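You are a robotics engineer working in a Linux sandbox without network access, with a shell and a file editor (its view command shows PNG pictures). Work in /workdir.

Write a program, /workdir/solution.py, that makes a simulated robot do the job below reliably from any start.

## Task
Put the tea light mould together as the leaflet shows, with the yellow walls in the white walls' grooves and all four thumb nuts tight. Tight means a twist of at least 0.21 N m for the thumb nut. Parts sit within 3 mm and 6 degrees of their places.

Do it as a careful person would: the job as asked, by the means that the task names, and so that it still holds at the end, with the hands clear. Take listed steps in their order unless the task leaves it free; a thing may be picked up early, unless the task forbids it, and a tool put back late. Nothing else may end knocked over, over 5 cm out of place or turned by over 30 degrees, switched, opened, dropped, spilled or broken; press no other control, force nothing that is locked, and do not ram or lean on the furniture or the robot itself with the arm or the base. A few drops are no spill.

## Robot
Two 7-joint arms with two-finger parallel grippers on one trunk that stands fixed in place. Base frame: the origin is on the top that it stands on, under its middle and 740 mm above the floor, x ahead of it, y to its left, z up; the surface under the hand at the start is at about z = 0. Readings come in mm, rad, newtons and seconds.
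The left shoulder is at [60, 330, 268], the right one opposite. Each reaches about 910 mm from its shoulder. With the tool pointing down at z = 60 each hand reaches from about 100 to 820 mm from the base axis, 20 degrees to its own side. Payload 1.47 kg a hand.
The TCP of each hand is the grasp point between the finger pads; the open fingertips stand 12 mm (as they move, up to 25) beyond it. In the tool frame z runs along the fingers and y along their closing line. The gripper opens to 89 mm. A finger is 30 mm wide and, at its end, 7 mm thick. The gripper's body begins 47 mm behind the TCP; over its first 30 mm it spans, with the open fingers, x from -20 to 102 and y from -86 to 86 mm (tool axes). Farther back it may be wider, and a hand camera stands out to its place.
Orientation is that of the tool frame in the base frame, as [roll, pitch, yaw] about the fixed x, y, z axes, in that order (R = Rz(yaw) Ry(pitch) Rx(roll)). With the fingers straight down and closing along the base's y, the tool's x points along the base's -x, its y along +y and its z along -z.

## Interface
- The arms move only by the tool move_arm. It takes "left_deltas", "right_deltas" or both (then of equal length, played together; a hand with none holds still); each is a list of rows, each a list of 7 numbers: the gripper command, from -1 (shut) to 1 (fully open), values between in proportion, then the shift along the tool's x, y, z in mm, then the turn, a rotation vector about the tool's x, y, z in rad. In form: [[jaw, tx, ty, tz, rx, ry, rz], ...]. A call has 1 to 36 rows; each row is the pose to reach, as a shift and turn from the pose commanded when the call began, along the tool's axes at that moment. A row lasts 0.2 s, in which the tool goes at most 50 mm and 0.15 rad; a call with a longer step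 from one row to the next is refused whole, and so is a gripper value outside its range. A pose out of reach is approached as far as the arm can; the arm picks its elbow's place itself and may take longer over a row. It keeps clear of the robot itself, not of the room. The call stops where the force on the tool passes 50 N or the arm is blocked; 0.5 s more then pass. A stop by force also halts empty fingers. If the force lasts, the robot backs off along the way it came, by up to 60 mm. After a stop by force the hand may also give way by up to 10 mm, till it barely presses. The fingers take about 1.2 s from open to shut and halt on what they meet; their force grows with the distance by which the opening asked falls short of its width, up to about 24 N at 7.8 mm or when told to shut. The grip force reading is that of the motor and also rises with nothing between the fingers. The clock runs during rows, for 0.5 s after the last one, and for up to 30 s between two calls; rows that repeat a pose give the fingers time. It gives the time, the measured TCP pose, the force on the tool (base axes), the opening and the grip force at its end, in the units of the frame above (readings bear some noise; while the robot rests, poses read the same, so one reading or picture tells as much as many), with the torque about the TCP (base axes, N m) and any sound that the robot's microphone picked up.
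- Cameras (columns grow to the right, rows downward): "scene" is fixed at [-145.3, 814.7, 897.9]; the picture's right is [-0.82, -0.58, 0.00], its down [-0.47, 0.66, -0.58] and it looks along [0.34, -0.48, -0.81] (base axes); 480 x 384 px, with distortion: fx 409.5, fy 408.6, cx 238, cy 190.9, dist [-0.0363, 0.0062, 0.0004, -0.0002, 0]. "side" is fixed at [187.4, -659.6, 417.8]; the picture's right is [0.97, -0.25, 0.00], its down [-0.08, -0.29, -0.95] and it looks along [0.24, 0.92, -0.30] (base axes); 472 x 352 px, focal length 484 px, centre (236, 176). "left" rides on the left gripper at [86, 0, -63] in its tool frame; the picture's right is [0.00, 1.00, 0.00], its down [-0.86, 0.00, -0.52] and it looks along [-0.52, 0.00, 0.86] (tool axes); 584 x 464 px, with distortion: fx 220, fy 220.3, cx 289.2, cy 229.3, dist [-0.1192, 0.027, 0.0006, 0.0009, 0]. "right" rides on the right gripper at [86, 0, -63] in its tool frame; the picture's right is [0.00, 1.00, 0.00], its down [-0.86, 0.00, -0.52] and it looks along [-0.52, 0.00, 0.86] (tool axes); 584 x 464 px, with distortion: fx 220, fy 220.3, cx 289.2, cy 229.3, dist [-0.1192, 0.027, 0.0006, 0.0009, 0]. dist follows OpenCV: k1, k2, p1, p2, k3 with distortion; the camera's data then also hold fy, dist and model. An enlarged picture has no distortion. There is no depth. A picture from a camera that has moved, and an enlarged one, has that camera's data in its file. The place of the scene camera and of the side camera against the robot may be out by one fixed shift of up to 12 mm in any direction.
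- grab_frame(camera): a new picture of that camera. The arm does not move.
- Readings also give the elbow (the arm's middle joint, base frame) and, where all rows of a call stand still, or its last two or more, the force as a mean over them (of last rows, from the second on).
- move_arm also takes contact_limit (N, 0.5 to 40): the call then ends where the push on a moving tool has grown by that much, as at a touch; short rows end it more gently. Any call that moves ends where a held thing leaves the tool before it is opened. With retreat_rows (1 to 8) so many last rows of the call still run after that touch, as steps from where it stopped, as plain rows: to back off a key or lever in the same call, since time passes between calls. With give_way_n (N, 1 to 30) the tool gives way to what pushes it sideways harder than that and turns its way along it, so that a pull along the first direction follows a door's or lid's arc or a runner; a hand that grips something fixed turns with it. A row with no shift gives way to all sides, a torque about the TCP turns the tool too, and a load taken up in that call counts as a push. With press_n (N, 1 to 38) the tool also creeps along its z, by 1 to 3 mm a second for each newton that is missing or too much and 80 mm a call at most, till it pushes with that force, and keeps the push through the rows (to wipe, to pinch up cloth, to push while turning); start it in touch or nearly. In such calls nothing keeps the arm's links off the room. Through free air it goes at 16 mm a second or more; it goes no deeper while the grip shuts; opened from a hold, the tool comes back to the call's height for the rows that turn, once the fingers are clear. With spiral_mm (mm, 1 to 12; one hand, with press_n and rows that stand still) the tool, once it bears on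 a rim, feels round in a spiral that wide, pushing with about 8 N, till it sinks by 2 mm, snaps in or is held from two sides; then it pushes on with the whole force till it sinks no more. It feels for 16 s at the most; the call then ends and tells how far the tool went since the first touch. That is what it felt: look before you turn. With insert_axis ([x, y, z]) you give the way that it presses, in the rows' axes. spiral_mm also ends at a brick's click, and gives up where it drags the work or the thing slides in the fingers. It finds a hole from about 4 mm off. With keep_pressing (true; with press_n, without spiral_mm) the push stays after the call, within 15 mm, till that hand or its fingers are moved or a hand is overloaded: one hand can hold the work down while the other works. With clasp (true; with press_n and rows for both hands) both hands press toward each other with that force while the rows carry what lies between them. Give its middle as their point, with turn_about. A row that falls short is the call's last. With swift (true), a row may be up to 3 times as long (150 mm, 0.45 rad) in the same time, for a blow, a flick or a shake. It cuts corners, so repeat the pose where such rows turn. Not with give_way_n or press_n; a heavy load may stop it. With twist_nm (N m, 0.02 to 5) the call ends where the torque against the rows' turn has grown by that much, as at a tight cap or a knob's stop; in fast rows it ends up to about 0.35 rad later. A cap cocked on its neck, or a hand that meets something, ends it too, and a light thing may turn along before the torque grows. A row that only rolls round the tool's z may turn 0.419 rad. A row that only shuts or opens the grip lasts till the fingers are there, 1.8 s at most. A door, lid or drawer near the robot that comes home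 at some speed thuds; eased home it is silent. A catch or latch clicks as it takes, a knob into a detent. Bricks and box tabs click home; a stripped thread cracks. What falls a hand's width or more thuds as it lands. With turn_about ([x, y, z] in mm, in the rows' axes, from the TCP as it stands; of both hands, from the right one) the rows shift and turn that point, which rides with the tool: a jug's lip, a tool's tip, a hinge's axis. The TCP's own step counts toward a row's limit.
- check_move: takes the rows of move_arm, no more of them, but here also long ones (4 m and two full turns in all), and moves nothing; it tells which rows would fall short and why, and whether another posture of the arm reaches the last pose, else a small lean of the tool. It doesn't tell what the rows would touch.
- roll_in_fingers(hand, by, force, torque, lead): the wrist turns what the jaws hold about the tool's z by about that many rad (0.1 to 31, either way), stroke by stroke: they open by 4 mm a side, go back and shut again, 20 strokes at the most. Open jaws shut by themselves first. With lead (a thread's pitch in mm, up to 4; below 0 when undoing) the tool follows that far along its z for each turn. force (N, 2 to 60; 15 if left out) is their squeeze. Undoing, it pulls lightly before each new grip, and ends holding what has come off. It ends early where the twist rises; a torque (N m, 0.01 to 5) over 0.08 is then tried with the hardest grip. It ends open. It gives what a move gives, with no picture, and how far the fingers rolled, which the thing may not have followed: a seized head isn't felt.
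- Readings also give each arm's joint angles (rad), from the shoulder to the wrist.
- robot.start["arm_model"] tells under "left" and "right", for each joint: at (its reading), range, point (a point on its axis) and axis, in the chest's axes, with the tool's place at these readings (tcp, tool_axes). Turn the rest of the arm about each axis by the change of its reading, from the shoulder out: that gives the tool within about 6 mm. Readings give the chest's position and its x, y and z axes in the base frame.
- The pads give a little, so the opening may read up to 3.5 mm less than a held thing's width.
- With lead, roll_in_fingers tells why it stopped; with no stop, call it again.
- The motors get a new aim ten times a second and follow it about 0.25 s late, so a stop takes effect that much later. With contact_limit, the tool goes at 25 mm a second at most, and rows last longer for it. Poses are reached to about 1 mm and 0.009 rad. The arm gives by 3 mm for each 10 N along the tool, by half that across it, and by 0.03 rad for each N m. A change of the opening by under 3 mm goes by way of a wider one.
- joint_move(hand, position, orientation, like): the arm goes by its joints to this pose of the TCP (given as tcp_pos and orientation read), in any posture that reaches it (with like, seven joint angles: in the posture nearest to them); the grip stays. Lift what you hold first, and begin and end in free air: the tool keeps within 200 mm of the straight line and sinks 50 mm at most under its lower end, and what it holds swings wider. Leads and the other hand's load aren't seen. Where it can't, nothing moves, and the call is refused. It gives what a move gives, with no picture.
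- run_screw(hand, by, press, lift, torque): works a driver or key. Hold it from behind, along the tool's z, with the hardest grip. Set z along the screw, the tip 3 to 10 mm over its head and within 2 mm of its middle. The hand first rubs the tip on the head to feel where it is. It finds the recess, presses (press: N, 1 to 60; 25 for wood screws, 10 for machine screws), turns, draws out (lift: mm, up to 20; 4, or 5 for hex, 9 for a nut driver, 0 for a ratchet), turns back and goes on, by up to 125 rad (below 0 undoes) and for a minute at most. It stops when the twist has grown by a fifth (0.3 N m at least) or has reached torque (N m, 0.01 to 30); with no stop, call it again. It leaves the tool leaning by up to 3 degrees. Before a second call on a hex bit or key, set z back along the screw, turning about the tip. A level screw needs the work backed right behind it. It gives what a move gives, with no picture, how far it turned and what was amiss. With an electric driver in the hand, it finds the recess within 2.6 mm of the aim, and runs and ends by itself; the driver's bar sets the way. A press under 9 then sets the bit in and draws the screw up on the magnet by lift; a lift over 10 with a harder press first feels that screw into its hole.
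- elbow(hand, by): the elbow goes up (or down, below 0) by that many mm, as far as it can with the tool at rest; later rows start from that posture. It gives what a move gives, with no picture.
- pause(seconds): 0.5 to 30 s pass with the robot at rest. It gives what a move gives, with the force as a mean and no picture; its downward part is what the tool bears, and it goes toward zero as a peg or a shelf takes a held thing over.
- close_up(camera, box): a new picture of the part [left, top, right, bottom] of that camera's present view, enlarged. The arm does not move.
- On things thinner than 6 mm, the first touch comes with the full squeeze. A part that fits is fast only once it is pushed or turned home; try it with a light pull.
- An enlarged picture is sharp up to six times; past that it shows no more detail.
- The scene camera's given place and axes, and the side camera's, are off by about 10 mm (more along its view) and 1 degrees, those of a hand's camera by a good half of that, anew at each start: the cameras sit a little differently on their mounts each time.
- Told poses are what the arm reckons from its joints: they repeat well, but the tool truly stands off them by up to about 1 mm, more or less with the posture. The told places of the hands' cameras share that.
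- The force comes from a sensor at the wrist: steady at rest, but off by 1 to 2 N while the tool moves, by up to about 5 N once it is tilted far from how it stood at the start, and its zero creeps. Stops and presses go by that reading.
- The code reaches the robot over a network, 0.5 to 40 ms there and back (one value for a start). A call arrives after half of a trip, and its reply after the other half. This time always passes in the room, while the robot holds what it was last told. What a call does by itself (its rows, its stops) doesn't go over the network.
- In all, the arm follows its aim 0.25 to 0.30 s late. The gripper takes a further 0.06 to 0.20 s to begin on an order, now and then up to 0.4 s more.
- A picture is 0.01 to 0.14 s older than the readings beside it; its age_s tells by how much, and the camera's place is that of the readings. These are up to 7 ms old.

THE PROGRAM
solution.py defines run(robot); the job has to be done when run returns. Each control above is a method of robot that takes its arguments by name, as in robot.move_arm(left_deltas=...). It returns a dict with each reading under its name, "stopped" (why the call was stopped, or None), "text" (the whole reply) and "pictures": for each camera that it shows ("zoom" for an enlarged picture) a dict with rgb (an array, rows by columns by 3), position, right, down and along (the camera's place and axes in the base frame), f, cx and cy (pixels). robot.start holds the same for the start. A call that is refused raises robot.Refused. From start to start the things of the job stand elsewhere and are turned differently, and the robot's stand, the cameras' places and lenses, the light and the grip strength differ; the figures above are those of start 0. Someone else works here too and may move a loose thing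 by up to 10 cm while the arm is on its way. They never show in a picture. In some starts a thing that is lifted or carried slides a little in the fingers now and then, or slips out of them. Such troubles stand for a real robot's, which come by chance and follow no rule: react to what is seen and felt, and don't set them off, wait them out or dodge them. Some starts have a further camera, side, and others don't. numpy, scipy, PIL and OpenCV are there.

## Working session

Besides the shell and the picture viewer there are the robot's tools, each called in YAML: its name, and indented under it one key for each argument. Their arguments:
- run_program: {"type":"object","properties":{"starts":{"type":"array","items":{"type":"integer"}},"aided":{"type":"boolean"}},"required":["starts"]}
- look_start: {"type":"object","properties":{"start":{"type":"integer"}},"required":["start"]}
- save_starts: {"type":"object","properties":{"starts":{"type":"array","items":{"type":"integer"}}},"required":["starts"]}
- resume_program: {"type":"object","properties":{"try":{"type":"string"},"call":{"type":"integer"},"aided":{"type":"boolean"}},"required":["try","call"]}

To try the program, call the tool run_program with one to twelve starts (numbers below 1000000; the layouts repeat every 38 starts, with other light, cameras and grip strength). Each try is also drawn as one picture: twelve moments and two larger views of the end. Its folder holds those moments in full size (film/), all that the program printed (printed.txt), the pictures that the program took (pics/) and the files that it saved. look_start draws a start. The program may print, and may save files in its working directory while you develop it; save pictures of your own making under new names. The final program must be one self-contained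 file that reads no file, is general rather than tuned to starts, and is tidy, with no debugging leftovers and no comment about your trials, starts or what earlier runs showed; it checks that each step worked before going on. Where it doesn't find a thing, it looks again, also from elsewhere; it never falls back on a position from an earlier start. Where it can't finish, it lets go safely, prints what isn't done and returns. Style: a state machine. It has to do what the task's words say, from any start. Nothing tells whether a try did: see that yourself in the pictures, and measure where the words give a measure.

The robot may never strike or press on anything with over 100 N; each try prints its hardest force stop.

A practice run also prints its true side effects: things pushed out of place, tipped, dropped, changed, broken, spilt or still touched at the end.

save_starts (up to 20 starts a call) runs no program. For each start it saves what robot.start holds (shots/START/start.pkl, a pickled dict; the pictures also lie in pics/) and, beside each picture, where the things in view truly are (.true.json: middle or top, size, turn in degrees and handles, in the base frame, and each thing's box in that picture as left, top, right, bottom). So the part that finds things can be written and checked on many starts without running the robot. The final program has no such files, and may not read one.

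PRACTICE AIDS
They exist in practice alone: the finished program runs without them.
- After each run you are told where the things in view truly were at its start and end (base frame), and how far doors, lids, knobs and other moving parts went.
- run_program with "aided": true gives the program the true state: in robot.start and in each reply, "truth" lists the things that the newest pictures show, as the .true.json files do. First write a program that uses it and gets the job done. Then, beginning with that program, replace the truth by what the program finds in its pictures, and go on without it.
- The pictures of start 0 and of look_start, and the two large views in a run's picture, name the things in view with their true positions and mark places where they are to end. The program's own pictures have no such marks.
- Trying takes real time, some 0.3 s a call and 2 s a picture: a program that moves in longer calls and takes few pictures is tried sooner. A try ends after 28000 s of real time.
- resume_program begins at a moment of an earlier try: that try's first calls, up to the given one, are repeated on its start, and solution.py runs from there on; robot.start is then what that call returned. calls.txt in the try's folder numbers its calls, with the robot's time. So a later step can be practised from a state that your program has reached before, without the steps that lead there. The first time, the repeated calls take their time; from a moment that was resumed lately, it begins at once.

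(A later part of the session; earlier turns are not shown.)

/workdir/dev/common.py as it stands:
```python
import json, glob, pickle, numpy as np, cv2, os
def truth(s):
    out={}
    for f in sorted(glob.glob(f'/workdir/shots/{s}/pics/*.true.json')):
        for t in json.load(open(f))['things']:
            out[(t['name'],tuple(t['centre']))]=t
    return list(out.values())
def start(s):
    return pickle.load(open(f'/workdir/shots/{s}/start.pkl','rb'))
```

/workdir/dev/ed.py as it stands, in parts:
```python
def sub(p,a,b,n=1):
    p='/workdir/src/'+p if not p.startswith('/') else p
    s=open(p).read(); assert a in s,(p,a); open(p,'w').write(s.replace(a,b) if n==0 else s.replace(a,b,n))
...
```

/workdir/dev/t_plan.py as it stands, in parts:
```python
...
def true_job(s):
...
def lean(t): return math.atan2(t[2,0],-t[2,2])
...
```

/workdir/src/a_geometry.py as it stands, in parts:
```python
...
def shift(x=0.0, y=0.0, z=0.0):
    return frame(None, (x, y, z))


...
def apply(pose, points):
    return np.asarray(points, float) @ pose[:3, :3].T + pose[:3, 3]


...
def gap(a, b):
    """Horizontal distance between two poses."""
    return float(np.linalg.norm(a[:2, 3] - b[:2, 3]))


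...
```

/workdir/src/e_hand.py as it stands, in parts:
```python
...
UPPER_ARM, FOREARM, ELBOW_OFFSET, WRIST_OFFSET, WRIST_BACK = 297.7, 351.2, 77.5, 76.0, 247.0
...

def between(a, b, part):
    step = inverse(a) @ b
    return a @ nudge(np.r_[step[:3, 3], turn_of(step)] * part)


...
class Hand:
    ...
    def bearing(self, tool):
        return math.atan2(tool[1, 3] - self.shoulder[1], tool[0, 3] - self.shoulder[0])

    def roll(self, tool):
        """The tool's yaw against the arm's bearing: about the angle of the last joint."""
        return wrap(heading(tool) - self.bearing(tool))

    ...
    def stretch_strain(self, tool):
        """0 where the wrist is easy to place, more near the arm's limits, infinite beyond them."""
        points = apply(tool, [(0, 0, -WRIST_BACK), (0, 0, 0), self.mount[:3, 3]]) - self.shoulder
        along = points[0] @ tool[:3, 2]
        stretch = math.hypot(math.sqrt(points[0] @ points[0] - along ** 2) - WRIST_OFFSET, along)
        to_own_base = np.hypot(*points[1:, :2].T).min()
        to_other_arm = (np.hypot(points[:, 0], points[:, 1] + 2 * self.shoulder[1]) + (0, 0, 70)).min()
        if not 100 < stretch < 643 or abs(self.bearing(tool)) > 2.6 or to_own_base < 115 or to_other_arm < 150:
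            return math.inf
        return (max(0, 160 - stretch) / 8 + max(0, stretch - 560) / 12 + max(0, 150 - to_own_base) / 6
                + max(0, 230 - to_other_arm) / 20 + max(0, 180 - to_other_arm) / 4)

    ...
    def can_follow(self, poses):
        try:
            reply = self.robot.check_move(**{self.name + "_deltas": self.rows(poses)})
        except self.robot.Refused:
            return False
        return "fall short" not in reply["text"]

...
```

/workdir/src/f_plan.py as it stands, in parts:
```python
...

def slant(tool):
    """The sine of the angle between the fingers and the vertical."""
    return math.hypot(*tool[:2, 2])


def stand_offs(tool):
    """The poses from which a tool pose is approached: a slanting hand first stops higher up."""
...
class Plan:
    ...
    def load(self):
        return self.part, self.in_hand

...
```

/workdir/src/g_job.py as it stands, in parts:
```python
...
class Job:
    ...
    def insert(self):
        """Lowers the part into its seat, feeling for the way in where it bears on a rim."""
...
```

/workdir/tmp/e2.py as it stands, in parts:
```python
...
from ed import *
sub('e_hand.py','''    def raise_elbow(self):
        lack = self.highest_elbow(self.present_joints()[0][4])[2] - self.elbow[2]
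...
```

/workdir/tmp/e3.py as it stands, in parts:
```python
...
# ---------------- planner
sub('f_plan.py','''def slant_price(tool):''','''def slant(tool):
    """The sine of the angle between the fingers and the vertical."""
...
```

```bash
cd /workdir && cat src/g_job.py
```

```text
# ----------------------------------------------------------------------------
# The job, as a state machine: each state is a method that returns the next one
# ----------------------------------------------------------------------------

SURVEY_HEIGHT = 380.0
SURVEY_LINE = (560, 310, 60, -190)
TOUR = [shift(x, y) for x in (170, 470) for y in (-400, -130, 140, 410, 680)]
HELD_SPREAD = (1.0, 0.5, 0.4, 0.004, 0.003, 0.012)      # in the tool's axes
SLID_SPREAD = (7, 1, 5, 0.015, 0.15, 0.015)
THREAD_PITCH = 1.0
TIGHT_TWIST = 0.3           # N m, with a margin over the 0.21 that is asked for
SEATING_ATTEMPTS = 3        # with one grip, before the part is put down and gripped anew
MAX_SETBACKS, MAX_STALLS, MAX_CHOICES = 30, 4, 100


class Setback(Exception):
    """A step that did not work out."""


class Job:
    def __init__(self, robot):
        self.robot = robot
        self.hands = [Hand(robot, name) for name in ("left", "right")]
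        self.world = World(self.hands)
        self.planner = Planner(self.world, self.hands)
        self.plan = None
        self.holding = False
        self.way_out = None     # where the working hand goes to get clear
        self.spots = []         # places that need a closer look
        self.tour = []          # places to try while a part is missing
        self.setbacks = self.stalls = self.choices = 0

    def run(self):
        state = self.survey
        while state is not None:
            try:
                state = state()
            except (Setback, self.robot.Refused, ArithmeticError, ValueError) as setback:
                print(f"Setback in {state.__name__}: {setback}")
                self.setbacks += 1
                state = self.recover if self.setbacks < MAX_SETBACKS else self.finish

    # --- moving about ---

    @staticmethod
    def move(stopped):
        if stopped:
            raise Setback(f"the arm was {stopped}")

    def try_travel(self, hand, goal, load=None):
        for poses in self.planner.ways(hand, hand.aim, hand.present_roll(), goal, hand.opening, load):
            if hand.can_follow(thinned(poses, 24)):
                hand.came_by = [goal, hand.aim]
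                self.move(hand.follow(poses + [goal]))
                return np.linalg.norm(hand.tool[:3, 3] - goal[:3, 3]) < 6 and angle_between(hand.tool, goal) < 0.06
        return False

    def travel(self, hand, goal, load=None):
        """Goes to the goal through free air: directly, by way of the hand's easiest place, or back as it came."""
        middle = tool_pose(340, 0.75 * hand.shoulder[1], 300, 0.0)
        for detour in ([], [middle], hand.came_by + [middle]):
            if all(self.try_travel(hand, stop, load) for stop in detour + [goal]):
                return
        raise Setback("no clear way")

    def mind_arm(self, hand, goal):
        """Makes sure that the forearm and the wrist will be clear when the tool shifts on to the goal."""
        hand.raise_elbow(70 - 55 * slant(goal))
        if self.world.arm_clearance(hand.present_links() + goal[:3, 3] - hand.tool[:3, 3], [self.plan.part]) < 0:
            raise Setback("there is no room for the arm")

    def park(self, hand):
        goal = tool_pose(190, hand.side * 620, SURVEY_HEIGHT, hand.side * 1.1)
        if gap(hand.aim, goal) > 20:
            self.travel(hand, goal)

    def make_way_for(self, hand):
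        for other in self.hands:
            if other is not hand:
                self.park(other)

    def withdraw(self, hand):
        goal, self.way_out = self.way_out, None
        if goal is None:
            goal = raised(hand.aim, np.clip(200 - hand.aim[2, 3], 0, 50))
        self.move(hand.line(goal, step=16, hold=1))

    def best(self, plans, tries=40):
        """The cheapest plan that the arm can go through; plans like one that it cannot are put off."""
        for _ in range(tries):
            if not plans:
                break
            plan = min(plans, key=lambda p: p.cost)
            self.make_way_for(plan.hand)
            fault = self.planner.rehearse(plan)
            if fault is None:
                return plan
            plans = [other for other in plans if other is not plan and other.pick is not fault]
            for other in plans:
                other.cost += 3 * (other.place is fault) + (other.pick is plan.pick) + (other.hand is plan.hand)
        return None

    # --- looking ---

    def look_round(self, hand, spot, take_picture):
        """Pictures of a spot from four sides."""
        views = []
        for roll in (-2.1, -0.7, 0.7, 2.1)[::1 if hand.present_roll() < 0 else -1]:
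            if any(self.try_travel(hand, tool) for tool in self.planner.viewpoints(hand, spot, roll)):
                hand.pause()
                views.append(take_picture())
        return views

    def calibrate(self, hand, far_views=()):
        """Finds how the hand's camera really sits, from pictures of the plate taken all round."""
        world = self.world
        views = self.look_round(hand, world.plate, lambda: hand.close_up(PLATE, world.plate, 25))
        if len(views) < 2:
            raise Setback("the plate is out of this camera's sight")
        if not world.calibrate(hand, views + list(far_views)):
            raise Setback("the plate was not seen well enough to check the camera")

    def lose(self, part, spot):
        """Has a part looked for, first at that spot."""
        if part.seat is None:
            self.world.forget(part)
        part.doubted = True
        self.spots.insert(0, shift(*spot[:2, 3]))
        self.tour = sorted(TOUR, key=lambda place: gap(place, spot))

    def look_at_load(self, reach=None):
        """Measures the held part and, with a reach, the plate in the same picture."""
        plan, world = self.plan, self.world
        hand, part = plan.hand, plan.part
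        hand.pause()
        part.pose = hand.tool @ plan.in_hand
        view = hand.close_up(PLATE, world.plate, 15) if reach else hand.close_up(part.kind.shape, part.pose, 25)
        things = world.things(part, PLATE)
        fit = fit_pose([view], part.kind.shape, part.pose, HELD_SPREAD, 3, things, view.tool)
        if fit.support < 0.9:
            slid = fit_pose([view], part.kind.shape, part.pose, SLID_SPREAD, 14, things, view.tool)
            slid = fit_pose([view], part.kind.shape, slid.pose, np.divide(SLID_SPREAD, 3), 3, things, view.tool)
            fit = slid if slid.score > 1.12 * fit.score else fit
        if fit.support < 0.5:
            plan.attempts += SEATING_ATTEMPTS
            raise Setback(f"the {part.kind.name} is not seen as it should be in the fingers")
        part.pose, plan.in_hand = fit.pose, inverse(view.tool) @ fit.pose
        if reach and world.track_plate([view], world.plate, reach) is False:
            raise Setback("the plate is not where it was")

    # --- the held part against its target ---

    def goal_tool(self, height=0.0):
        """The tool pose that has the held part at that height over its target."""
        return self.world.plate @ raised(self.plan.target, height) @ inverse(self.plan.in_hand)

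    def entry_height(self):
        kind = self.plan.part.kind
        return kind.entry - (self.plan.target[2, 3] - kind.height / 2)

    def height_over_seat(self):
        plan = self.plan
        return (inverse(self.world.plate) @ plan.hand.tool @ plan.in_hand)[2, 3] - plan.target[2, 3]

    def touch_down(self, stopped):
        """Passes a stop by contact, but not the loss of the part."""
        if stopped and self.plan.hand.opening < self.plan.width - 6:
            self.move(stopped)

    # --- states: finding ---

    def survey(self):
        """Looks over the whole table from above."""
        world, hand = self.world, self.hands[0]
        if world.plate is None:
            for each in self.hands:
                self.move(each.line(raised(each.aim, SURVEY_HEIGHT - each.aim[2, 3])))
        self.make_way_for(hand)
        views, ahead = [], 300 + 40 * math.sin(2 * self.setbacks)
        for y in SURVEY_LINE[::1 if hand.aim[1, 3] > np.mean(SURVEY_LINE) else -1]:
            if self.try_travel(hand, tool_pose(ahead, y, SURVEY_HEIGHT, 0.0, 0.3)):
                hand.pause()
                views.append(hand.picture())
        if not hand.calibrated:
            world.find_scenery(views)
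        if not world.find_plate(views) and world.plate is None:
            raise Setback("the plate was not found")
        world.note_floor(views)
        if not hand.calibrated:
            self.calibrate(hand, world.nearest_views(views, world.plate, 3))
            world.find_scenery(views)
        for kind in filter(world.missing, LEAFLET_ORDER):
            world.adopt(kind, world.standing_fits(views, kind, TABLE_AREA))
        world.note_rest()
        world.note_floor(views)
        self.tour = sorted(TOUR, key=lambda place: gap(place, shift(400, -400)))
        return self.choose

    def search(self):
        """Looks closely at one spot: for missing parts, and whether the others are still as they were."""
        world, spot = self.world, self.spots.pop(0)
        hand = min(self.hands, key=lambda h: gap(shift(*h.shoulder), spot) + 330 * (not h.calibrated) - 150 * h.side)
        self.make_way_for(hand)
        if not hand.calibrated:
            self.calibrate(hand)
        hand.grip(8)
        views = self.look_round(hand, spot, hand.picture)
        if len(views) < 2:
            return self.choose
        plate_lost = gap(spot, world.plate) < 200 and not world.find_plate(views)
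        for place in world.take_in(views, spot):
            self.tour = sorted(TOUR, key=lambda other: gap(other, place))
        return self.survey if plate_lost else self.choose

    def choose(self):
        """Decides what comes next: a closer look, a stray part, the leaflet's next part, or the end."""
        world, self.plan = self.world, None
        self.choices += 1
        if self.choices > MAX_CHOICES:
            return self.finish
        if not self.spots and self.tour and any(world.missing(kind) for kind in LEAFLET_ORDER):
            self.spots.append(self.tour.pop(0))
        if self.spots:
            return self.search
        if world.due() is None:
            return self.finish
        self.plan = next(filter(None, map(self.best, self.options(world.due()))), None)
        return self.approach if self.plan else self.rethink

    def rethink(self):
        """With no part of the due kind within sight and reach: has them all looked for afresh."""
        kind = self.world.due()
        self.stalls += 1
        self.planner.spurned.clear()
        self.world.tumbled.add(kind)
        for part in self.world.loose(kind):
            self.world.phantoms += [(kind, part.pose)] * (not part.upright)
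            self.lose(part, part.pose)
        return self.survey if self.stalls < MAX_STALLS else self.finish

    def options(self, kind):
        """Lists of plans, in the order in which they are preferred."""
        world, planner = self.world, self.planner
        due = world.loose(kind)
        for part in world.loose():
            if world.lies_on_mould(part) or not part.upright:
                yield planner.direct_plans(part) if part in due else []
                yield planner.shunt_plans(part)
        if kind is NUT:
            yield [plan for nut in world.seated(NUT) if not nut.tight for plan in planner.tightening_plans(nut)]
        yield [plan for part in due for plan in planner.direct_plans(part)]
        for part in due:
            yield planner.shunt_plans(part)
        for part, other in itertools.product(due, world.loose()):
            if other is not part and separation(part.kind.shape, part.pose, other.kind.shape, other.pose, 30) < 30:
                yield planner.shunt_plans(other)

    # --- states: moving a part ---

    def approach(self):
        """Goes to just short of the part and looks whether it is still as planned."""
        plan, world = self.plan, self.world
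        hand, part = plan.hand, plan.part
        if not hand.calibrated:
            self.calibrate(hand)
        hand.set_opening(plan.pick.opening)
        expected = part.pose
        first, *lower = stand_offs(expected @ plan.on_part)
        self.travel(hand, first)
        self.mind_arm(hand, expected @ plan.on_part)
        for stop in lower:
            self.move(hand.line(stop, step=20))
        hand.pause()
        if part.seat is not None:
            if world.track_plate([hand.close_up(PLATE, world.plate, 15)], world.plate, 8) is False:
                raise Setback("the plate is not where it was")
            return self.reach
        view = hand.picture()
        fit = world.fit_part([view], part.kind, part.pose, 9, part)
        if fit is None:
            world.phantoms.append((part.kind, part.pose))
            raise Setback(f"the {part.kind.name} is not where it was")
        part.lay(fit.pose)
        if gap(part.pose, expected) > 12 or angle_between(part.pose, expected) > 0.2:
            return self.choose
        return self.reach

    def reach(self):
        """Brings the open fingers round the part."""
        plan = self.plan
        hand, tool = plan.hand, plan.part.pose @ plan.on_part
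        self.way_out, plan.touched = tool @ shift(z=-HOVER), True
        self.move(hand.line(tool @ shift(z=-45), step=25))
        self.move(hand.line(tool, step=5, hold=1, contact_limit=6))
        if np.linalg.norm(hand.tool[:3, 3] - tool[:3, 3]) > 4:
            raise Setback(f"the hand did not get to the {plan.part.kind.name}")
        return self.grasp if plan.part.seat is None else self.tighten

    def grasp(self):
        plan, world = self.plan, self.world
        hand, part, kind = plan.hand, plan.part, plan.part.kind
        fit = world.fit_part([hand.picture()], kind, part.pose, 3, part)
        if fit is None or gap(fit.pose, part.pose) > 4 or angle_between(fit.pose, part.pose) > 0.3:
            raise Setback(f"the {kind.name} is no longer between the fingers")
        hand.grip(0)
        if not plan.width - 5 < hand.opening < plan.width + 2.5:
            raise Setback(f"the fingers closed to {hand.opening:.0f} mm on the {kind.name}")
        self.holding, self.way_out = True, None
        plan.in_hand = plan.in_hand.copy()
        plan.in_hand[[0, 2], 3] = (inverse(hand.tool) @ fit.pose)[[0, 2], 3]
        clear, lifted = self.planner.lifting(plan, hand.aim)
        if world.lies_on_mould(part):
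            self.move(hand.line(raised(hand.aim, 25), step=4, contact_limit=10))
        elif gap(clear, hand.aim) > 1:
            self.move(hand.line(clear, step=10))
        self.move(hand.line(lifted, step=20))
        return self.carry

    def carry(self):
        plan = self.plan
        goal = self.goal_tool()
        if plan.part.kind is LONG_WALL and plan.place.seat is not None:
            goal[:3, 3] += 0.8 * (self.world.plate[:3, 3] - (goal @ plan.in_hand)[:3, 3]) * (1, 1, 0)
        self.travel(plan.hand, plan.over(goal), plan.load)
        self.mind_arm(plan.hand, goal)
        return self.set_down if plan.place.seat is None else self.align

    def set_down(self):
        """Lowers the part onto the table."""
        plan, hand = self.plan, self.plan.hand
        if plan.attempts <= 2 * SEATING_ATTEMPTS:
            self.look_at_load()
        lowest = gripper(round(plan.width)).bottom(self.goal_tool())
        self.move(hand.line(self.goal_tool(14), step=20))
        self.touch_down(hand.line(self.goal_tool(max(-2.5, 0.3 - lowest)), step=2, hold=1, contact_limit=3))
        return self.release

    def align(self):
        """Brings the held part to just over the studs, pin or grooves."""
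        plan, hand = self.plan, self.plan.hand
        height = self.entry_height() + 7
        self.look_at_load(6)
        self.move(hand.line(plan.over(self.goal_tool())))
        self.move(hand.line(self.goal_tool(height), step=15))
        self.look_at_load(2)
        if self.world.clearance([(gripper(round(plan.width)), self.goal_tool())], [plan.part]) < -0.5:
            plan.attempts += SEATING_ATTEMPTS
            raise Setback(f"the {plan.part.kind.name} has slid too far in the fingers")
        self.move(hand.line(self.goal_tool(height - 3)))
        return self.insert

    def insert(self):
        """Lowers the part into its seat, feeling for the way in where it bears on a rim."""
        plan = self.plan
        hand, kind = plan.hand, plan.part.kind
        entry, heights = self.entry_height(), [self.height_over_seat()]
        while heights[-1] > -2:
            heights.append(heights[-1] - (4.0 if 7 < heights[-1] < entry - 4 else 1.5))
        self.touch_down(hand.follow([self.goal_tool(h) for h in heights[1:]], contact_limit=6))
        lowest, highest = (3.5, 8.0) if kind is NUT else (-3.0, 2.3)
        on_rim = entry - (1.6 if kind is NUT else 2.5) < self.height_over_seat() < entry + 3
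        if on_rim and (kind.round or plan.attempts):
            self.touch_down(hand.press(10, spiral_mm=4))
        if kind is not NUT and 1.2 < self.height_over_seat() < entry - 2.5:
            self.touch_down(hand.press(14))
        if not lowest < self.height_over_seat() < highest:
            raise Setback(f"the {kind.name} stopped {self.height_over_seat():.1f} mm over its seat")
        plan.part.seat, plan.part.on_plate = plan.place.seat, raised(plan.target, self.height_over_seat() * (kind is NUT))
        centred = np.linalg.norm(plan.in_hand[:2, 3]) < 1.2 and plan.in_hand[2, 2] < -0.999
        return self.tighten if kind is NUT and centred else self.release

    def tighten(self):
        """Runs the nut down its stud until the twist rises."""
        plan = self.plan
        hand, nut = plan.hand, plan.part
        self.holding, self.way_out = False, hand.aim @ shift(z=-HOVER)
        seat = NUT.seats[nut.seat]
        rolled, stopped = hand.screw(31, TIGHT_TWIST, THREAD_PITCH)
        if "twist" not in (stopped or ""):
            raise Setback(f"the nut did not come tight: {stopped}")
        if nut.on_plate[2, 3] - seat[2, 3] - rolled * THREAD_PITCH / (2 * math.pi) > 3:
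            return self.unscrew
        nut.on_plate, nut.tight = seat, True
        return self.release

    def unscrew(self):
        """Takes off a nut that has jammed short of the bar."""
        plan = self.plan
        hand, nut = plan.hand, plan.part
        hand.screw(-31, 2 * TIGHT_TWIST, -THREAD_PITCH)
        hand.grip(0)
        self.holding, self.way_out = True, None
        plan.place.seat, plan.target, nut.seat = nut.seat, frame(plan.target[:3, :3], NUT.seats[nut.seat][:3, 3]), None
        raise Setback("the nut had jammed on its stud")

    def release(self):
        plan, world = self.plan, self.world
        hand, part = plan.hand, plan.part
        self.holding, self.way_out = False, hand.aim @ shift(z=-HOVER)
        hand.grip(plan.place.opening)
        if part.seat is None:
            part.lay(levelled(part.kind, world.plate @ plan.target))
        else:
            part.pose = world.plate @ part.on_plate
        self.withdraw(hand)
        return self.verify

    def verify(self):
        """Checks by sight that the part has stayed where it was left."""
        plan, world = self.plan, self.world
        hand, part = plan.hand, plan.part
        if part.seat is None:
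            stayed = world.confirm([hand.picture()], part)
        else:
            view = hand.close_up(PLATE, world.plate, 15)
            stayed = world.track_plate([view], world.plate, 9) is not False and world.confirm([view], part)
        if not stayed:
            raise Setback(f"the {part.kind.name} is not seen where it was left")
        return self.choose

    # --- states: setbacks and the end ---

    def recover(self):
        """Gets the hand clear after a setback, and has the place looked at again."""
        plan = self.plan
        if plan is None:
            for hand in self.hands:
                self.withdraw(hand)
            return self.survey
        hand, part = plan.hand, plan.part
        hand.pause()
        if self.holding and hand.opening > plan.width - 6:
            return self.reconsider
        if not self.holding and part.seat is None:
            self.planner.spurned.append(part.pose @ plan.on_part)
        if plan.touched and part.seat is None:
            self.world.tumbled.add(part.kind)
        for core in self.world.seated(CORE):
            core.doubted = self.holding and not self.world.seated(BAR)
        self.lose(part, hand.tool if self.holding else part.pose)
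        self.plan, self.holding = None, False
        if self.way_out is not None:
            hand.grip(plan.pick.opening)
        self.withdraw(hand)
        return self.choose

    def reconsider(self):
        """With the part still in the fingers: tries a seat again, or takes the part to the table."""
        plan, world = self.plan, self.world
        hand = plan.hand
        plan.attempts += 1
        if plan.attempts > 5 * SEATING_ATTEMPTS or hand.line(plan.over(hand.aim), step=5, contact_limit=15):
            self.let_go()
            raise Setback(f"the {plan.part.kind.name} had to be let go")
        to_seat = plan.place.seat is not None
        self.planner.spurned.append(plan.place.tool)
        if to_seat:
            self.try_travel(hand, raised(hand.aim, 260 - hand.aim[2, 3]), plan.load)
            hand.pause()
            plan.part.pose = hand.tool @ plan.in_hand
            to_seat = world.find_plate([hand.picture()]) and plan.attempts < SEATING_ATTEMPTS
            if not to_seat:
                self.spots.append(world.plate)
        for place in self.planner.places_for_load(plan, to_seat)[:12]:
            if self.try_travel(hand, plan.over(place.tool), plan.load) and hand.can_follow([place.tool]):
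                plan.aim_at(place, world.plate)
                return self.carry
        raise Setback(f"no place for the {plan.part.kind.name}")

    def let_go(self):
        """Lowers the held part onto whatever is under it and opens the fingers."""
        plan, hand = self.plan, self.plan.hand
        start, underside = hand.aim, plan.part.kind.shape.bottom(hand.aim @ plan.in_hand)
        hand.line(raised(start, -underside), step=5, contact_limit=4)
        hand.grip(plan.width + 12)
        plan.part.pose = hand.tool @ plan.in_hand
        self.holding, self.way_out = False, hand.aim @ shift(z=-HOVER)

    def finish(self):
        """Takes the hands clear and tells what is left undone."""
        world = self.world
        for hand in self.hands:
            try:
                if self.plan is not None and self.plan.hand is hand:
                    if self.holding:
                        self.let_go()
                    self.withdraw(hand)
                self.park(hand)
            except (Setback, self.robot.Refused) as setback:
                print(f"The {hand.name} hand stays where it is: {setback}")
        undone = [f"{len(world.open_seats(kind))} x {kind.name} not in place" for kind in LEAFLET_ORDER
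                  if world.open_seats(kind)]
        undone += ["a thumb nut is not tight" for nut in world.seated(NUT) if not nut.tight]
        print("Not done: " + "; ".join(undone) if undone else "The mould is put together and all four nuts are tight.")


def run(robot):
    Job(robot).run()
```

```bash
cd /workdir && for f in build.py rec.py loose.py trace.py t_plan.py t_fall.py tr.py snap.py mkresume.py S.py ed.py probe.py; do echo "#### $f"; cat dev/$f; done
```

```text
#### build.py
import glob,sys
def source(dev=True):
    s=''.join(open(f).read() for f in sorted(glob.glob('/workdir/src/*.py')))
    return s
if __name__=='__main__':
    s=source()
    for extra in sys.argv[1:]: s+='\n\n'+open(extra).read()
    open('/workdir/solution.py','w').write(s)
    compile(s,'solution.py','exec'); print(len(s.splitlines()),'lines')
#### rec.py
# ---- development recorder (not part of the final program) ----
import pickle as _pk, time as _tm, traceback as _tb
class _Rec:
    def __init__(s,robot):
        s._r=robot; s.start=robot.start; s.Refused=robot.Refused; s._f=open('rec.pkl','wb'); s._dump(('start',{},robot.start)); s.n=0
    def _dump(s,item):
        name,kw,rep=item
        if isinstance(rep,dict) and rep.get('pictures'):
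            rep=dict(rep,pictures={k:dict(p,rgb=cv2.imencode('.png',p['rgb'])[1]) for k,p in rep['pictures'].items()})
        _pk.dump((name,kw,rep),s._f); s._f.flush()
    def __getattr__(s,name):
        def call(**kw):
            s.n+=1
            try: rep=getattr(s._r,name)(**kw)
            except s.Refused as e:
                s._dump((name,kw,str(e))); raise
            s._dump((name,kw,rep)); return rep
        return call
_run=run
def run(robot):
    try: _run(_Rec(robot))
    except Exception: print(_tb.format_exc()[-900:])
#### loose.py
# ---- development: nuts are only set on ----
def tighten(s):
    s.plan.part.tight=True; s.plan.hand.screw(6,0.3,1.0,1); s.plan.part.on_plate=raised(s.plan.part.on_plate,-0.5)
    return s.release
Job.tighten=tighten
#### trace.py
# ---- development trace ----
import time as _t2
_tf=open('trace.txt','w')
def _log(*a):
    print(*a,file=_tf); _tf.flush()
_rd=Hand.read
def _read(s,reply):
    _rd(s,reply); Hand.t=reply.get('t',0)
Hand.read=_read
def _pp(p):
    return f"{p.kind.name}{'' if p.seat is None else '#%d'%p.seat}{'T' if p.tight else ''}({p.pose[0,3]:.0f},{p.pose[1,3]:.0f},{p.pose[2,3]:.0f}{'' if p.upright else ' up '+str(p.pose[2,:3].round(2))})"
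def _wrap(name,f):
    def g(s):
        c=_t2.process_time(); n=getattr(s.robot,'n',0); t=Hand.t; res='EXC'
        try:
            nxt=f(s); res=nxt and nxt.__name__; return nxt
        except Exception as e:
            res='EXC '+repr(e)
            if not isinstance(e,Setback):
                import traceback; _log(traceback.format_exc())
            raise
        finally:
            p=s.plan; ex=''
            if p is not None and name in('choose','reconsider'): ex=f"{p.hand.name} {_pp(p.part)} -> {p.place.seat} {p.place.tool[:3,3].round()} cost {p.cost:.1f} lean {math.atan2(p.pick.tool[2,0],-p.pick.tool[2,2]):.2f} open {p.pick.opening:.0f}"
            if name in('survey','search'): ex=' '.join(map(_pp,s.world.parts))+f" missing {[s.world.missing(k) for k in LEAFLET_ORDER]} scenery {len(s.world.scenery)} rest {len(s.world.rest)}"
            if name=='insert' and p is not None: ex=f"h {s.height_over_seat():.1f}"
            _log(f"n{n} t{t:.0f} cpu{_t2.process_time()-c:.1f} {name} -> {res} {ex}")
    g.__name__=name; return g
for _n in 'survey search choose rethink approach reach grasp carry set_down align insert tighten unscrew release verify recover reconsider finish'.split():
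    setattr(Job,_n,_wrap(_n,getattr(Job,_n)))
# snapshots of the beliefs at each picture
import pickle as _p3
_sf=open('snap.pkl','wb'); _J=[]
_ji=Job.__init__
def _jinit(s,*a):
    _ji(s,*a); _J.append(s)
Job.__init__=_jinit
_vi=View.__init__
def _vinit(s,picture,hand):
    _vi(s,picture,hand); j=_J[-1]; w=j.world; p=j.plan
    nm=lambda sh:[k for k,v in globals().items() if v is sh][0]
    import sys
    f=sys._getframe(); st=[]
    while f: st.append(f.f_code.co_name); f=f.f_back
    _p3.dump(dict(n=j.robot.n,stack=st,hand=hand.name,tool=s.tool,opening=hand.opening,mount=hand.mount,cal=hand.calibrated,plate=w.plate,
        scenery=[(nm(a),b) for a,b in w.scenery],rest=[(nm(a),b) for a,b in w.rest],
        parts=[(nm(q.kind),q.pose,q.seat,q.on_plate) for q in w.parts],part=w.parts.index(p.part) if p and p.part in w.parts else None,in_hand=p and p.in_hand,holding=j.holding),_sf); _sf.flush()
View.__init__=_vinit
#### t_plan.py
import sys,time; sys.path.insert(0,'/workdir/dev')
from common import *; from S import *
class R:
    def check_move(s,**k): return {'text':'ok'}
    Refused=Exception
def true_job(s):
    r=R(); r.start=start(s); job=Job(r); w=job.world; job.make_way_for=lambda h:None
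    for t in truth(s):
        if t['name'] in NAMES: w.parts.append(Part(NAMES[t['name']],true_pose(t)))
        elif t['name']=='mould plate': w.plate=true_pose(t)
        elif 'leaflet' in t['name']: w.scenery.append((LEAFLET,upright(*t['centre'][:2],0,math.radians(t['yaw']+90))@shift(x=-96)))
        elif t['name']=='resin clock face': w.scenery.append((CLOCK,shift(*t['centre'][:2])))
    w.note_rest(); job.hands[0].calibrated=True
    x,y=np.meshgrid(np.arange(-80,760,6.),np.arange(-860,900,6.)); ymax=max(apply(p.pose,p.kind.shape.corners)[:,1].max() for p in w.parts)+20
    w.floor.margins=np.minimum(np.minimum(x+60,690-x),np.minimum(ymax-y,y+600)).astype(np.float32)
    return job
def lean(t): return math.atan2(t[2,0],-t[2,2])
def play(job,limit=17,stop=None):
    w=job.world; out=[]
    for _ in range(limit):
        kind=next((k for k in LEAFLET_ORDER if w.open_seats(k)),None)
        if kind is None or stop and stop(): break
        plan=next(filter(None,map(job.best,job.options(kind))),None)
        if plan is None:
            out.append(f"NONE:{kind.name}{[p.pose[:2,3].round() for p in w.loose(kind)]}"); break
        part=plan.part; plan.hand.calibrated=True
        s=f"{plan.hand.name[0]}{plan.cost:.0f}"+(f"/{lean(plan.pick.tool):.2f}" if abs(lean(plan.pick.tool))>.1 else '')
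        if plan.place.seat is None:
            part.lay(levelled(part.kind,w.plate@plan.target)); s=f'[{part.kind.name.split()[-2+(part.kind.round or part.kind is BAR)]} {s}>{lean(plan.place.tool):.2f} w{plan.width:.0f} at{part.pose[0,3]:.0f},{part.pose[1,3]:.0f}]'
        else: part.seat=plan.place.seat; part.on_plate=plan.target; part.pose=w.plate@part.on_plate; part.tight=True
        out.append(s)
    return ' '.join(out)
if __name__=='__main__':
  for s in map(int,sys.argv[1:]):
    t0=time.time(); job=true_job(s); w=job.world
    room=min(job.world.clearance([(gripper(42),w.plate@seat@turned(UP,t)@seating_holds(NUT)[0].tool)],w.parts+[PLATE],60) for seat in NUT.seats for t in NUT.turns)
    print(s,play(job),f'roll-room {room:.0f} {time.time()-t0:.0f}s',flush=True)
#### t_fall.py
"""planner on fallen parts"""
from t_plan import *
def fallen(job,kind,rot,xy,yaw):
    w=job.world
    for k in LEAFLET_ORDER[:LEAFLET_ORDER.index(kind)]:
        for p in w.loose(k): p.seat=w.open_seats(k)[0]; p.on_plate=k.seats[p.seat]; p.pose=w.plate@p.on_plate; p.tight=True
    part=w.loose(kind)[0]
    pose=upright(*(part.pose[:2,3] if xy is None else xy),0,yaw_of(part.pose)+yaw)@rot; part.lay(raised(pose,-kind.shape.bottom(pose)))
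    return part
H=math.pi/2
for s in map(int,sys.argv[1:]):
  for kind,rot in ((SHORT_WALL,turned(X_AXIS,H)),(LONG_WALL,turned(X_AXIS,H)),(CORE,turned(X_AXIS,H)),(CORE,turned(X_AXIS,2*H)),(NUT,turned(X_AXIS,H)),(NUT,turned(X_AXIS,2*H)),(BAR,turned(Y_AXIS,.2))):
    t0=time.time(); job=true_job(s); part=fallen(job,kind,rot,None,0)
    print(s,play(job,6,lambda:part.seat is not None),f'{time.time()-t0:.0f}s',flush=True)
#### tr.py
import sys,glob,re
r,st=sys.argv[1].split(':'); a=int(sys.argv[2]) if len(sys.argv)>2 else 0; b=int(sys.argv[3]) if len(sys.argv)>3 else 99999
plain=re.compile(r'(approach -> reach|reach -> grasp|grasp -> carry|carry -> align|align -> insert|release -> verify|verify -> choose|choose -> search|carry -> set_down|set_down -> release|tighten -> release|recover -> \w+) *$')
last=set()
for l in open(f'/workdir/runs/{int(r):03d}_start{st}/trace.txt'):
    l=l.rstrip(); m=re.match(r'n(\d+) ',l)
    if m and not a<=int(m.group(1))<=b: continue
    if plain.search(l): continue
    for x,y in (('mould core','C'),('long wall','L'),('short wall','S'),('clamp bar','B'),('thumb nut','N'),(' -> approach','')): l=l.replace(x,y)
    if ' missing [' in l:
        items=re.findall(r'[CLSBN](?:#\d)?T?\([^)]*\)',l)
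        def key(i):
            v=[int(x) for x in re.match(r'[^(]*\((-?\d+),(-?\d+),(-?\d+)',i).groups()]; return i.split('(')[0],v
        new=[i for i in items if not any(key(i)[0]==key(j)[0] and max(abs(p-q) for p,q in zip(key(i)[1],key(j)[1]))<4 for j in last)]
        head=l[:l.index(items[0])] if items else l[:l.index(' missing')]
        last=items; l=head+' '.join(new)+l[l.index(' missing'):]
    print(l[:300])
#### snap.py
"""Snapshots of a run, rebuilt with the present source.  snap.py RUN:START n1,n2,a-b [cols width] draws them."""
import sys,pickle,types,functools; sys.path.insert(0,'/workdir/dev')
import replay,S; from S import *; from mont import mont
@functools.lru_cache(maxsize=2)
def data(RUN):
    num,st=RUN.split(':'); f=open(f'/workdir/runs/{int(num):03d}_start{st}/snap.pkl','rb'); out={}
    while True:
        try: d=pickle.load(f); out[d['n']]=d
        except (EOFError,pickle.UnpicklingError): break
    return replay.load(RUN),out
def job_at(RUN,n):
    calls,sn=data(RUN); d=sn[n]; job=Job(replay.Player(calls)); w=job.world; w.plate=d['plate']
    w.scenery=[(getattr(S,a),b) for a,b in d['scenery']]; w.rest=[(getattr(S,a),b) for a,b in d['rest']]
    for k,pose,seat,on in d['parts']:
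        p=Part(getattr(S,k),pose); p.seat,p.on_plate=seat,on; w.parts.append(p)
    for m in sorted(sn):
        e=sn[m]; h=job.hands[e['hand']=='right']
        if m<=n: h.mount,h.calibrated=e['mount'],e['cal']
    job.part=None if d['part'] is None else w.parts[d['part']]; job.hand=job.hands[d['hand']=='right']; job.d=d
    return job
def view(RUN,n,job=None):
    calls,sn=data(RUN); d=sn[n]; job=job or job_at(RUN,n); h=job.hands[d['hand']=='right']
    for m in range(n,-1,-1):
        if isinstance(calls[m][2],dict) and h.name+'_tcp_pos' in calls[m][2] and calls[m][0] not in('grab_frame','close_up'): h.read(calls[m][2]); break
    rep=replay.decode(calls[n][2]); pic=rep['pictures'].get('zoom') or rep['pictures'][h.name]
    v=View(pic,h); v.n=n; return v
def state(d): return [s for s in d['stack'] if s in 'survey search approach grasp set_down align verify reconsider calibrate'.split()][0]
def picture(v,things,label='',hide=True):
    im=draw(v,[(sh,p,(0,0,255)) for sh,p in things if len(sh._samples)],1.5)
    cv2.putText(im,f'{v.n} {label}',(5,25),0,.9,(255,255,0),2); return im
def crop(v,im,pose,mm=60,k=1.5):
    q=apply(inverse(v.camera),pose[None,:3,3]); u=(v.pixels(q)[0]+.5)*k; r=int(mm*v.focal[0]/q[0,2]*k)
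    return cv2.resize(cv2.getRectSubPix(im,(2*r,2*r),tuple(map(float,u))),(400,400),interpolation=cv2.INTER_CUBIC)
def numbers(txt,sn):
    out=[]
    for t in txt.split(','):
        a,_,b=t.partition('-'); out+=[n for n in sorted(sn) if int(a)<=n<=int(b or a)]
    return out
if __name__=='__main__':
    RUN=sys.argv[1]; ims=[]
    for n in numbers(sys.argv[2],data(RUN)[1]):
        j=job_at(RUN,n); ims.append(picture(view(RUN,n,j),j.world.things(),state(j.d)))
    mont(ims,'/workdir/tmp/a.png',int(sys.argv[3]) if len(sys.argv)>3 else 2,int(sys.argv[4]) if len(sys.argv)>4 else 700)
#### mkresume.py
"""mkresume.py RUN:START call  -> dev/_state.py : job state at the first state boundary at or after that call (OWN source)."""
import sys,os,io,glob,pickle,base64,zlib,types; sys.path.insert(0,'/workdir/dev')
import replay
RUN,at=sys.argv[1],int(sys.argv[2]); num,st=RUN.split(':')
src=open(glob.glob(f'/workdir/runs/{int(num):03d}_start{st}/solution.py')[0]).read()
i=src.index('# ---- development recorder'); j=src.index("print(_tb.format_exc()[-900:])")+len("print(_tb.format_exc()[-900:])")
m=types.ModuleType('M'); sys.modules['M']=m; ns=m.__dict__; exec(src[:i]+src[j:],ns)
P=replay.Player(replay.load(RUN)); Job=ns['Job']
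class Got(BaseException): pass
names=[n for n in ('survey','choose','approach','grasp','carry','align','insert','tighten','release','verify','recover','finish','set_down','inspect','search') if hasattr(Job,n)]
def wrapf(n,f):
    def g(s):
        if P.n>=at: raise Got(s,n)
        return f(s)
    g.__name__=n; return g
for n in names: setattr(Job,n,wrapf(n,getattr(Job,n)))
try: ns['run'](P)
except Got as e: job,state=e.args
class Pk(pickle.Pickler):
    def persistent_id(s,o):
        if o is P: return 'robot'
        if isinstance(o,(ns['Shape'],ns['Kind'])):
            for k,v in ns.items():
                if v is o: return k
            for k,v in ns.items():
                if getattr(v,'shape',None) is o: return k+'.shape'
            return 'None'
        if isinstance(o,ns['View']): return 'None'
f=io.BytesIO(); Pk(f).dump(job.__dict__)
open('/workdir/dev/_state.py','w').write(f'''# ---- resume hook ----
import pickle as _p2, io as _io, base64 as _b, zlib as _z
_STATE={base64.b64encode(zlib.compress(f.getvalue()))!r}
def _init(s,robot):
    class U(_p2.Unpickler):
        def persistent_load(u,k): return robot if k=='robot' else eval(k,globals())
        def find_class(u,mod,n): return globals()[n] if mod=='M' else super().find_class(mod,n)
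    s.__dict__.update(U(_io.BytesIO(_z.decompress(_b.b64decode(_STATE)))).load())
    s._first=True
    if '_patch' in globals(): _patch(s)
Job.__init__=_init
_sv=Job.survey
def _survey(s):
    if s._first:
        s._first=False; return s.{state}
    return _sv(s)
_survey.__name__='survey'
Job.survey=_survey
''')
print('resume at call',P.n,'state',state,len(f.getvalue()))
#### S.py
"""loads src/*.py as one module"""
import glob
for _f in sorted(glob.glob('/workdir/src/*.py')):
    exec(compile(open(_f).read(),_f,'exec'),globals())
NAMES={'mould core':CORE,'long mould wall':LONG_WALL,'short mould wall':SHORT_WALL,'clamp bar':BAR,'thumb nut':NUT}
def true_pose(t):
    k=NAMES.get(t['name']); yaw=math.radians(t['yaw'])
    if k in (SHORT_WALL,BAR): yaw+=math.pi/2
    z=t['foot_top_z'][0]+k.height/2 if k else 0
    return upright(t['centre'][0],t['centre'][1],z,yaw)
def draw(view,items,k=1.5,hidden=()):
    im=cv2.resize(np.ascontiguousarray(np.clip(view.rgb,0,255).astype(np.uint8)[:,:,::-1]),None,fx=k,fy=k,interpolation=cv2.INTER_CUBIC)
    cam=view.camera
    for shape,pose,col in items:
        if len(shape._samples): pts=shape.visible_edges(pose,cam[:3,3],view.blockers(hidden))[0]
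        else: pts=shape.skin
        q=apply(inverse(cam)@pose,pts); q=q[view.shows(q)]
        for u,v in (view.pixels(q)+.5)*k-.5: cv2.circle(im,(int(round(u*16)),int(round(v*16))),14,col,-1,cv2.LINE_AA,4)
    return im
np.set_printoptions(precision=2,suppress=True,linewidth=170)
#### ed.py
def sub(p,a,b,n=1):
    p='/workdir/src/'+p if not p.startswith('/') else p
    s=open(p).read(); assert a in s,(p,a); open(p,'w').write(s.replace(a,b) if n==0 else s.replace(a,b,n))
def between(p,a,b,new):
    p='/workdir/src/'+p if not p.startswith('/') else p
    s=open(p).read(); i=s.index(a); j=s.index(b,i) if b else len(s); open(p,'w').write(s[:i]+new+s[j:])
#### probe.py
import pickle
def run(robot):
    job=Job(robot); out=[]; rng=np.random.default_rng(1); L,R=job.hands
    for h in job.hands: h.line(raised(h.aim,380-h.aim[2,3]))
    def ask(hand,tool,tag):
        hover=tool@shift(z=-HOVER)
        poses=thinned(hand.sweep(hand.aim,hand.present_roll(),hover,round_shoulder=True),12); k=len(poses); poses+=[tool]
        try: txt=robot.check_move(**{hand.name+'_deltas':hand.rows(poses)})['text']
        except robot.Refused as e: txt='REFUSED '+str(e)
        out.append((tag,hand.name,tool,k,txt))
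    job.park(R); job.travel(L,tool_pose(380,150,300,-0.5))
    for p in ((190,-620,380,-1.1),(190,-790,380,-1.3),(380,-700,380,-.9),(0,-800,400,-1.7)):
        job.travel(R,tool_pose(*p)); print(p,robot.pause(seconds=.5)['right_elbow'])
        for x in (60,110,160,210,260):
            for y in range(-440,-60,50):
                for roll in (0,):
                    t=shift(x,y,25); ask(L,tool_pose(x,y,25,L.bearing(t)+roll),('grid',p,x,y,roll))
    for hand in (L,R):
        job.park(hand); job.make_way_for(hand); job.travel(hand,tool_pose(380,hand.side*150,300,-0.5*hand.side)); n=0
        while n<500:
            x,y=(rng.uniform(40,330) if rng.random()<.7 else rng.uniform(330,580)),rng.uniform(-480,620)
            lean=rng.choice((0,rng.uniform(-.55,.8),rng.uniform(-.55,1.5))); t=shift(x,y,25)
            tool=tool_pose(x,y,rng.choice((25,25,90)),hand.bearing(t)+rng.uniform(-2.9,2.9),lean)
            if max(hand.strain(tool),hand.strain(tool@shift(z=-HOVER)))<math.inf and job.planner.room(tool,40)>0: ask(hand,tool,'rand'); n+=1
        job.park(hand)
    pickle.dump(out,open('probe.pkl','wb'))
```

```bash
cd /workdir && ls runs | tr '\n' ' '; ls runs/015*; ls shots | tr '\n' ' '; cat > tmp/p1.py <<'EOF'
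import sys,pickle,glob; sys.path.insert(0,'/workdir/dev')
from t_plan import *
job=true_job(22)
for f in glob.glob('/workdir/runs/015*/probe.pkl'):
    out=pickle.load(open(f,'rb'))
    for tag,name,tool,k,txt in out:
        if tag!='rand': continue
        h=job.hands[name=='right']
        d=gap(tool,shift(*h.shoulder))
        if d<135:
            w=apply(tool,[(0,0,-WRIST_BACK),h.mount[:3,3]])-h.shoulder
            print(name[0],f'd {d:.0f} z {tool[2,3]:.0f} wrist {np.hypot(*w[0,:2]):.0f} cam {np.hypot(*w[1,:2]):.0f} lean {lean(tool):.2f} roll {h.roll(tool):.2f}', 'OK' if 'fall short' not in txt else txt[:120].replace('\n',' '))
EOF
python3 tmp/p1.py | sort -k3 -n | head -70
```

```text
003_start0 004_start0 005_start1 005_start4 006_start15 007_start20 008_start20 009_start0 009_start20 009_start3 010_start20 010_start21 010_start3 011_start21 011_start28 012_start21 013_start21 014_start1 014_start15 014_start22 014_start31 014_start5 014_start8 015_start22 calls.txt
film
film.png
pics
printed.txt
probe.pkl
solution.py
0 1 10 11 12 13 14 15 16 17 18 19 2 20 21 22 23 24 25 26 27 28 29 3 30 31 32 33 34 35 36 37 4 5 6 7 8 9 l d 97 z 90 wrist 301 cam 124 lean 1.33 roll -2.10 left hand would fall short: row 13 (row 13: the arm would meet the robot's body; short by 40.0 mm and 0.0 rad; no clear 
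r d 100 z 25 wrist 208 cam 204 lean -0.46 roll -0.27 OK
r d 103 z 25 wrist 292 cam 125 lean 1.38 roll -1.89 right hand would fall short: row 13 (row 13: the arm would meet the robot's body; short by 46.0 mm and 0.0 rad; no clear
r d 107 z 25 wrist 250 cam 106 lean 0.93 roll -1.85 right hand would fall short: row 13 (row 13: the arm would meet the robot's body; short by 52.0 mm and 0.0 rad; no clear
l d 115 z 25 wrist 268 cam 95 lean 0.72 roll -2.64 OK
r d 115 z 25 wrist 340 cam 159 lean 1.47 roll -2.41 right hand would fall short: row 13 (row 13: the arm would meet the robot's body; short by 7.0 mm and 0.0 rad; no clear 
r d 126 z 25 wrist 271 cam 100 lean 0.66 roll -2.71 OK
l d 127 z 90 wrist 209 cam 113 lean 0.50 roll -2.04 OK
```

```bash
cd /workdir && python3 - <<'EOF'
import sys; sys.path.insert(0,'dev')
from ed import *
sub('e_hand.py',"""        if not 100 < stretch < 643 or abs(self.bearing(tool)) > 2.6 or to_own_base < 115 or to_other_arm < 150:
            return math.inf""","""        too_near = to_own_base < 85 + 35 * slant(tool) ** 2 or to_other_arm < 150
        if too_near or not 100 < stretch < 643 or abs(self.bearing(tool)) > 2.6:
            return math.inf""")
s='''def slant(tool):
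    """The sine of the angle between the fingers and the vertical."""
    return math.hypot(*tool[:2, 2])


'''
sub('f_plan.py',s,'')
sub('e_hand.py','def between(a, b, part):',s+'def between(a, b, part):')
EOF
(python3 dev/t_plan.py 22 3 4 6 7 8 9 10 13 14 18 19 > tmp/pl1.txt 2>&1 &) ; python3 dev/t_plan.py 21 24 25 26 27 28 29 30 34 35 36; sleep 20; cat tmp/pl1.txt
```

```text
21 l1 r4 l3 l4/-0.25 r3 l4 l3 l4 r1 l1 l1 r3 roll-room 60 28s
24 l1 l1 l3 l15/-0.50 l3 l3 l3 l4 l1 l1 l1 l3 roll-room 25 23s
25 l1 l1 l4 l4/-0.25 l3 l3 l4 r7 r1 r1 r2 l13 roll-room 54 23s
26 l1 l1 l3 l7/0.25 l4 l7/-0.25 l3 r7 r1 r1 r2 l8 roll-room 56 22s
27 l1 l4/-0.25 l3 l5/-0.25 l3 l8/-0.50 l4 l7/-0.50 l1 l1 l6 l9 roll-room -31 27s
28 l1 l2 l3 l4/-0.25 l3 l3 l3 l8 l1 l1 r4 r2 roll-room 56 21s
29 l1 l1 l3 l4 l3 l13/0.50 l3 l4 l1 l1 l1 l4 roll-room 48 17s
30 l1 l1 l3 l4/-0.25 l3 l3 l3 l4 l1 l4 r4 [nut r6/-0.26>-0.26 w27 at420,-180] l1 roll-room 27 24s
34 l1 l2 l3 l10/0.75 l3 l8/-0.50 l3 l4 l1 l1 l1 l4 roll-room 42 23s
35 l4 r4 l3 r3 r3 l3 r3 r4 l1 l1 l1 r1 roll-room 43 34s
36 l1 r14/-0.50 l3 r4 l3 l5 r3 r3 l1 r1 r2 r2 roll-room 43 27s
22 l1 r7 l3 l3 l3 l3 r3 r4 l1 r2 l13 [nut r16/-0.52>-0.52 w27 at300,260] l1 roll-room 43 31s
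3 l1 l2 l3 l4 l3 l12/0.50 l4 l4 l1 l1 l1 l2 roll-room 30 18s
4 l1 l11/-0.50 l3 l3 l3 l3 l4 l4 l1 l1 l1 l5 roll-room 34 24s
6 l1 l6/-0.50 l3 l8/-0.50 l3 l6 l4 l14/-0.25 l1 l1 l1 l7 roll-room -30 24s
7 l1 l1 l3 l3 l3 l8/-0.50 l3 l7 l1 l1 r4 l5 roll-room 60 24s
8 l1 l8/-0.50 l4/-0.25 l6 l3 l6 l3 l4 l1 l1 l2 l8 roll-room 42 26s
9 l1 l1 l3 l4/-0.25 l3 l14/-0.50 l6 r17/-0.50 l1 r1 r1 r2 roll-room 43 26s
10 l1 l1 l3 l4/-0.25 l3 l10/-0.50 l3 l7 l1 l1 l3 r5 roll-room 54 25s
13 l1 l1 l3 l11/0.75 l3 l6 l4 l6 l1 l1 l1 l6 roll-room 57 23s
14 l1 r4 l3 l4/-0.25 l3 l7/-0.25 r4 r6/-0.25 l1 l1 l1 r2 roll-room 53 28s
18 l1 l1 l3 l3 l3 l8/-0.50 l4 r12/-0.50 l1 l1 l1 r2 roll-room 60 27s
```

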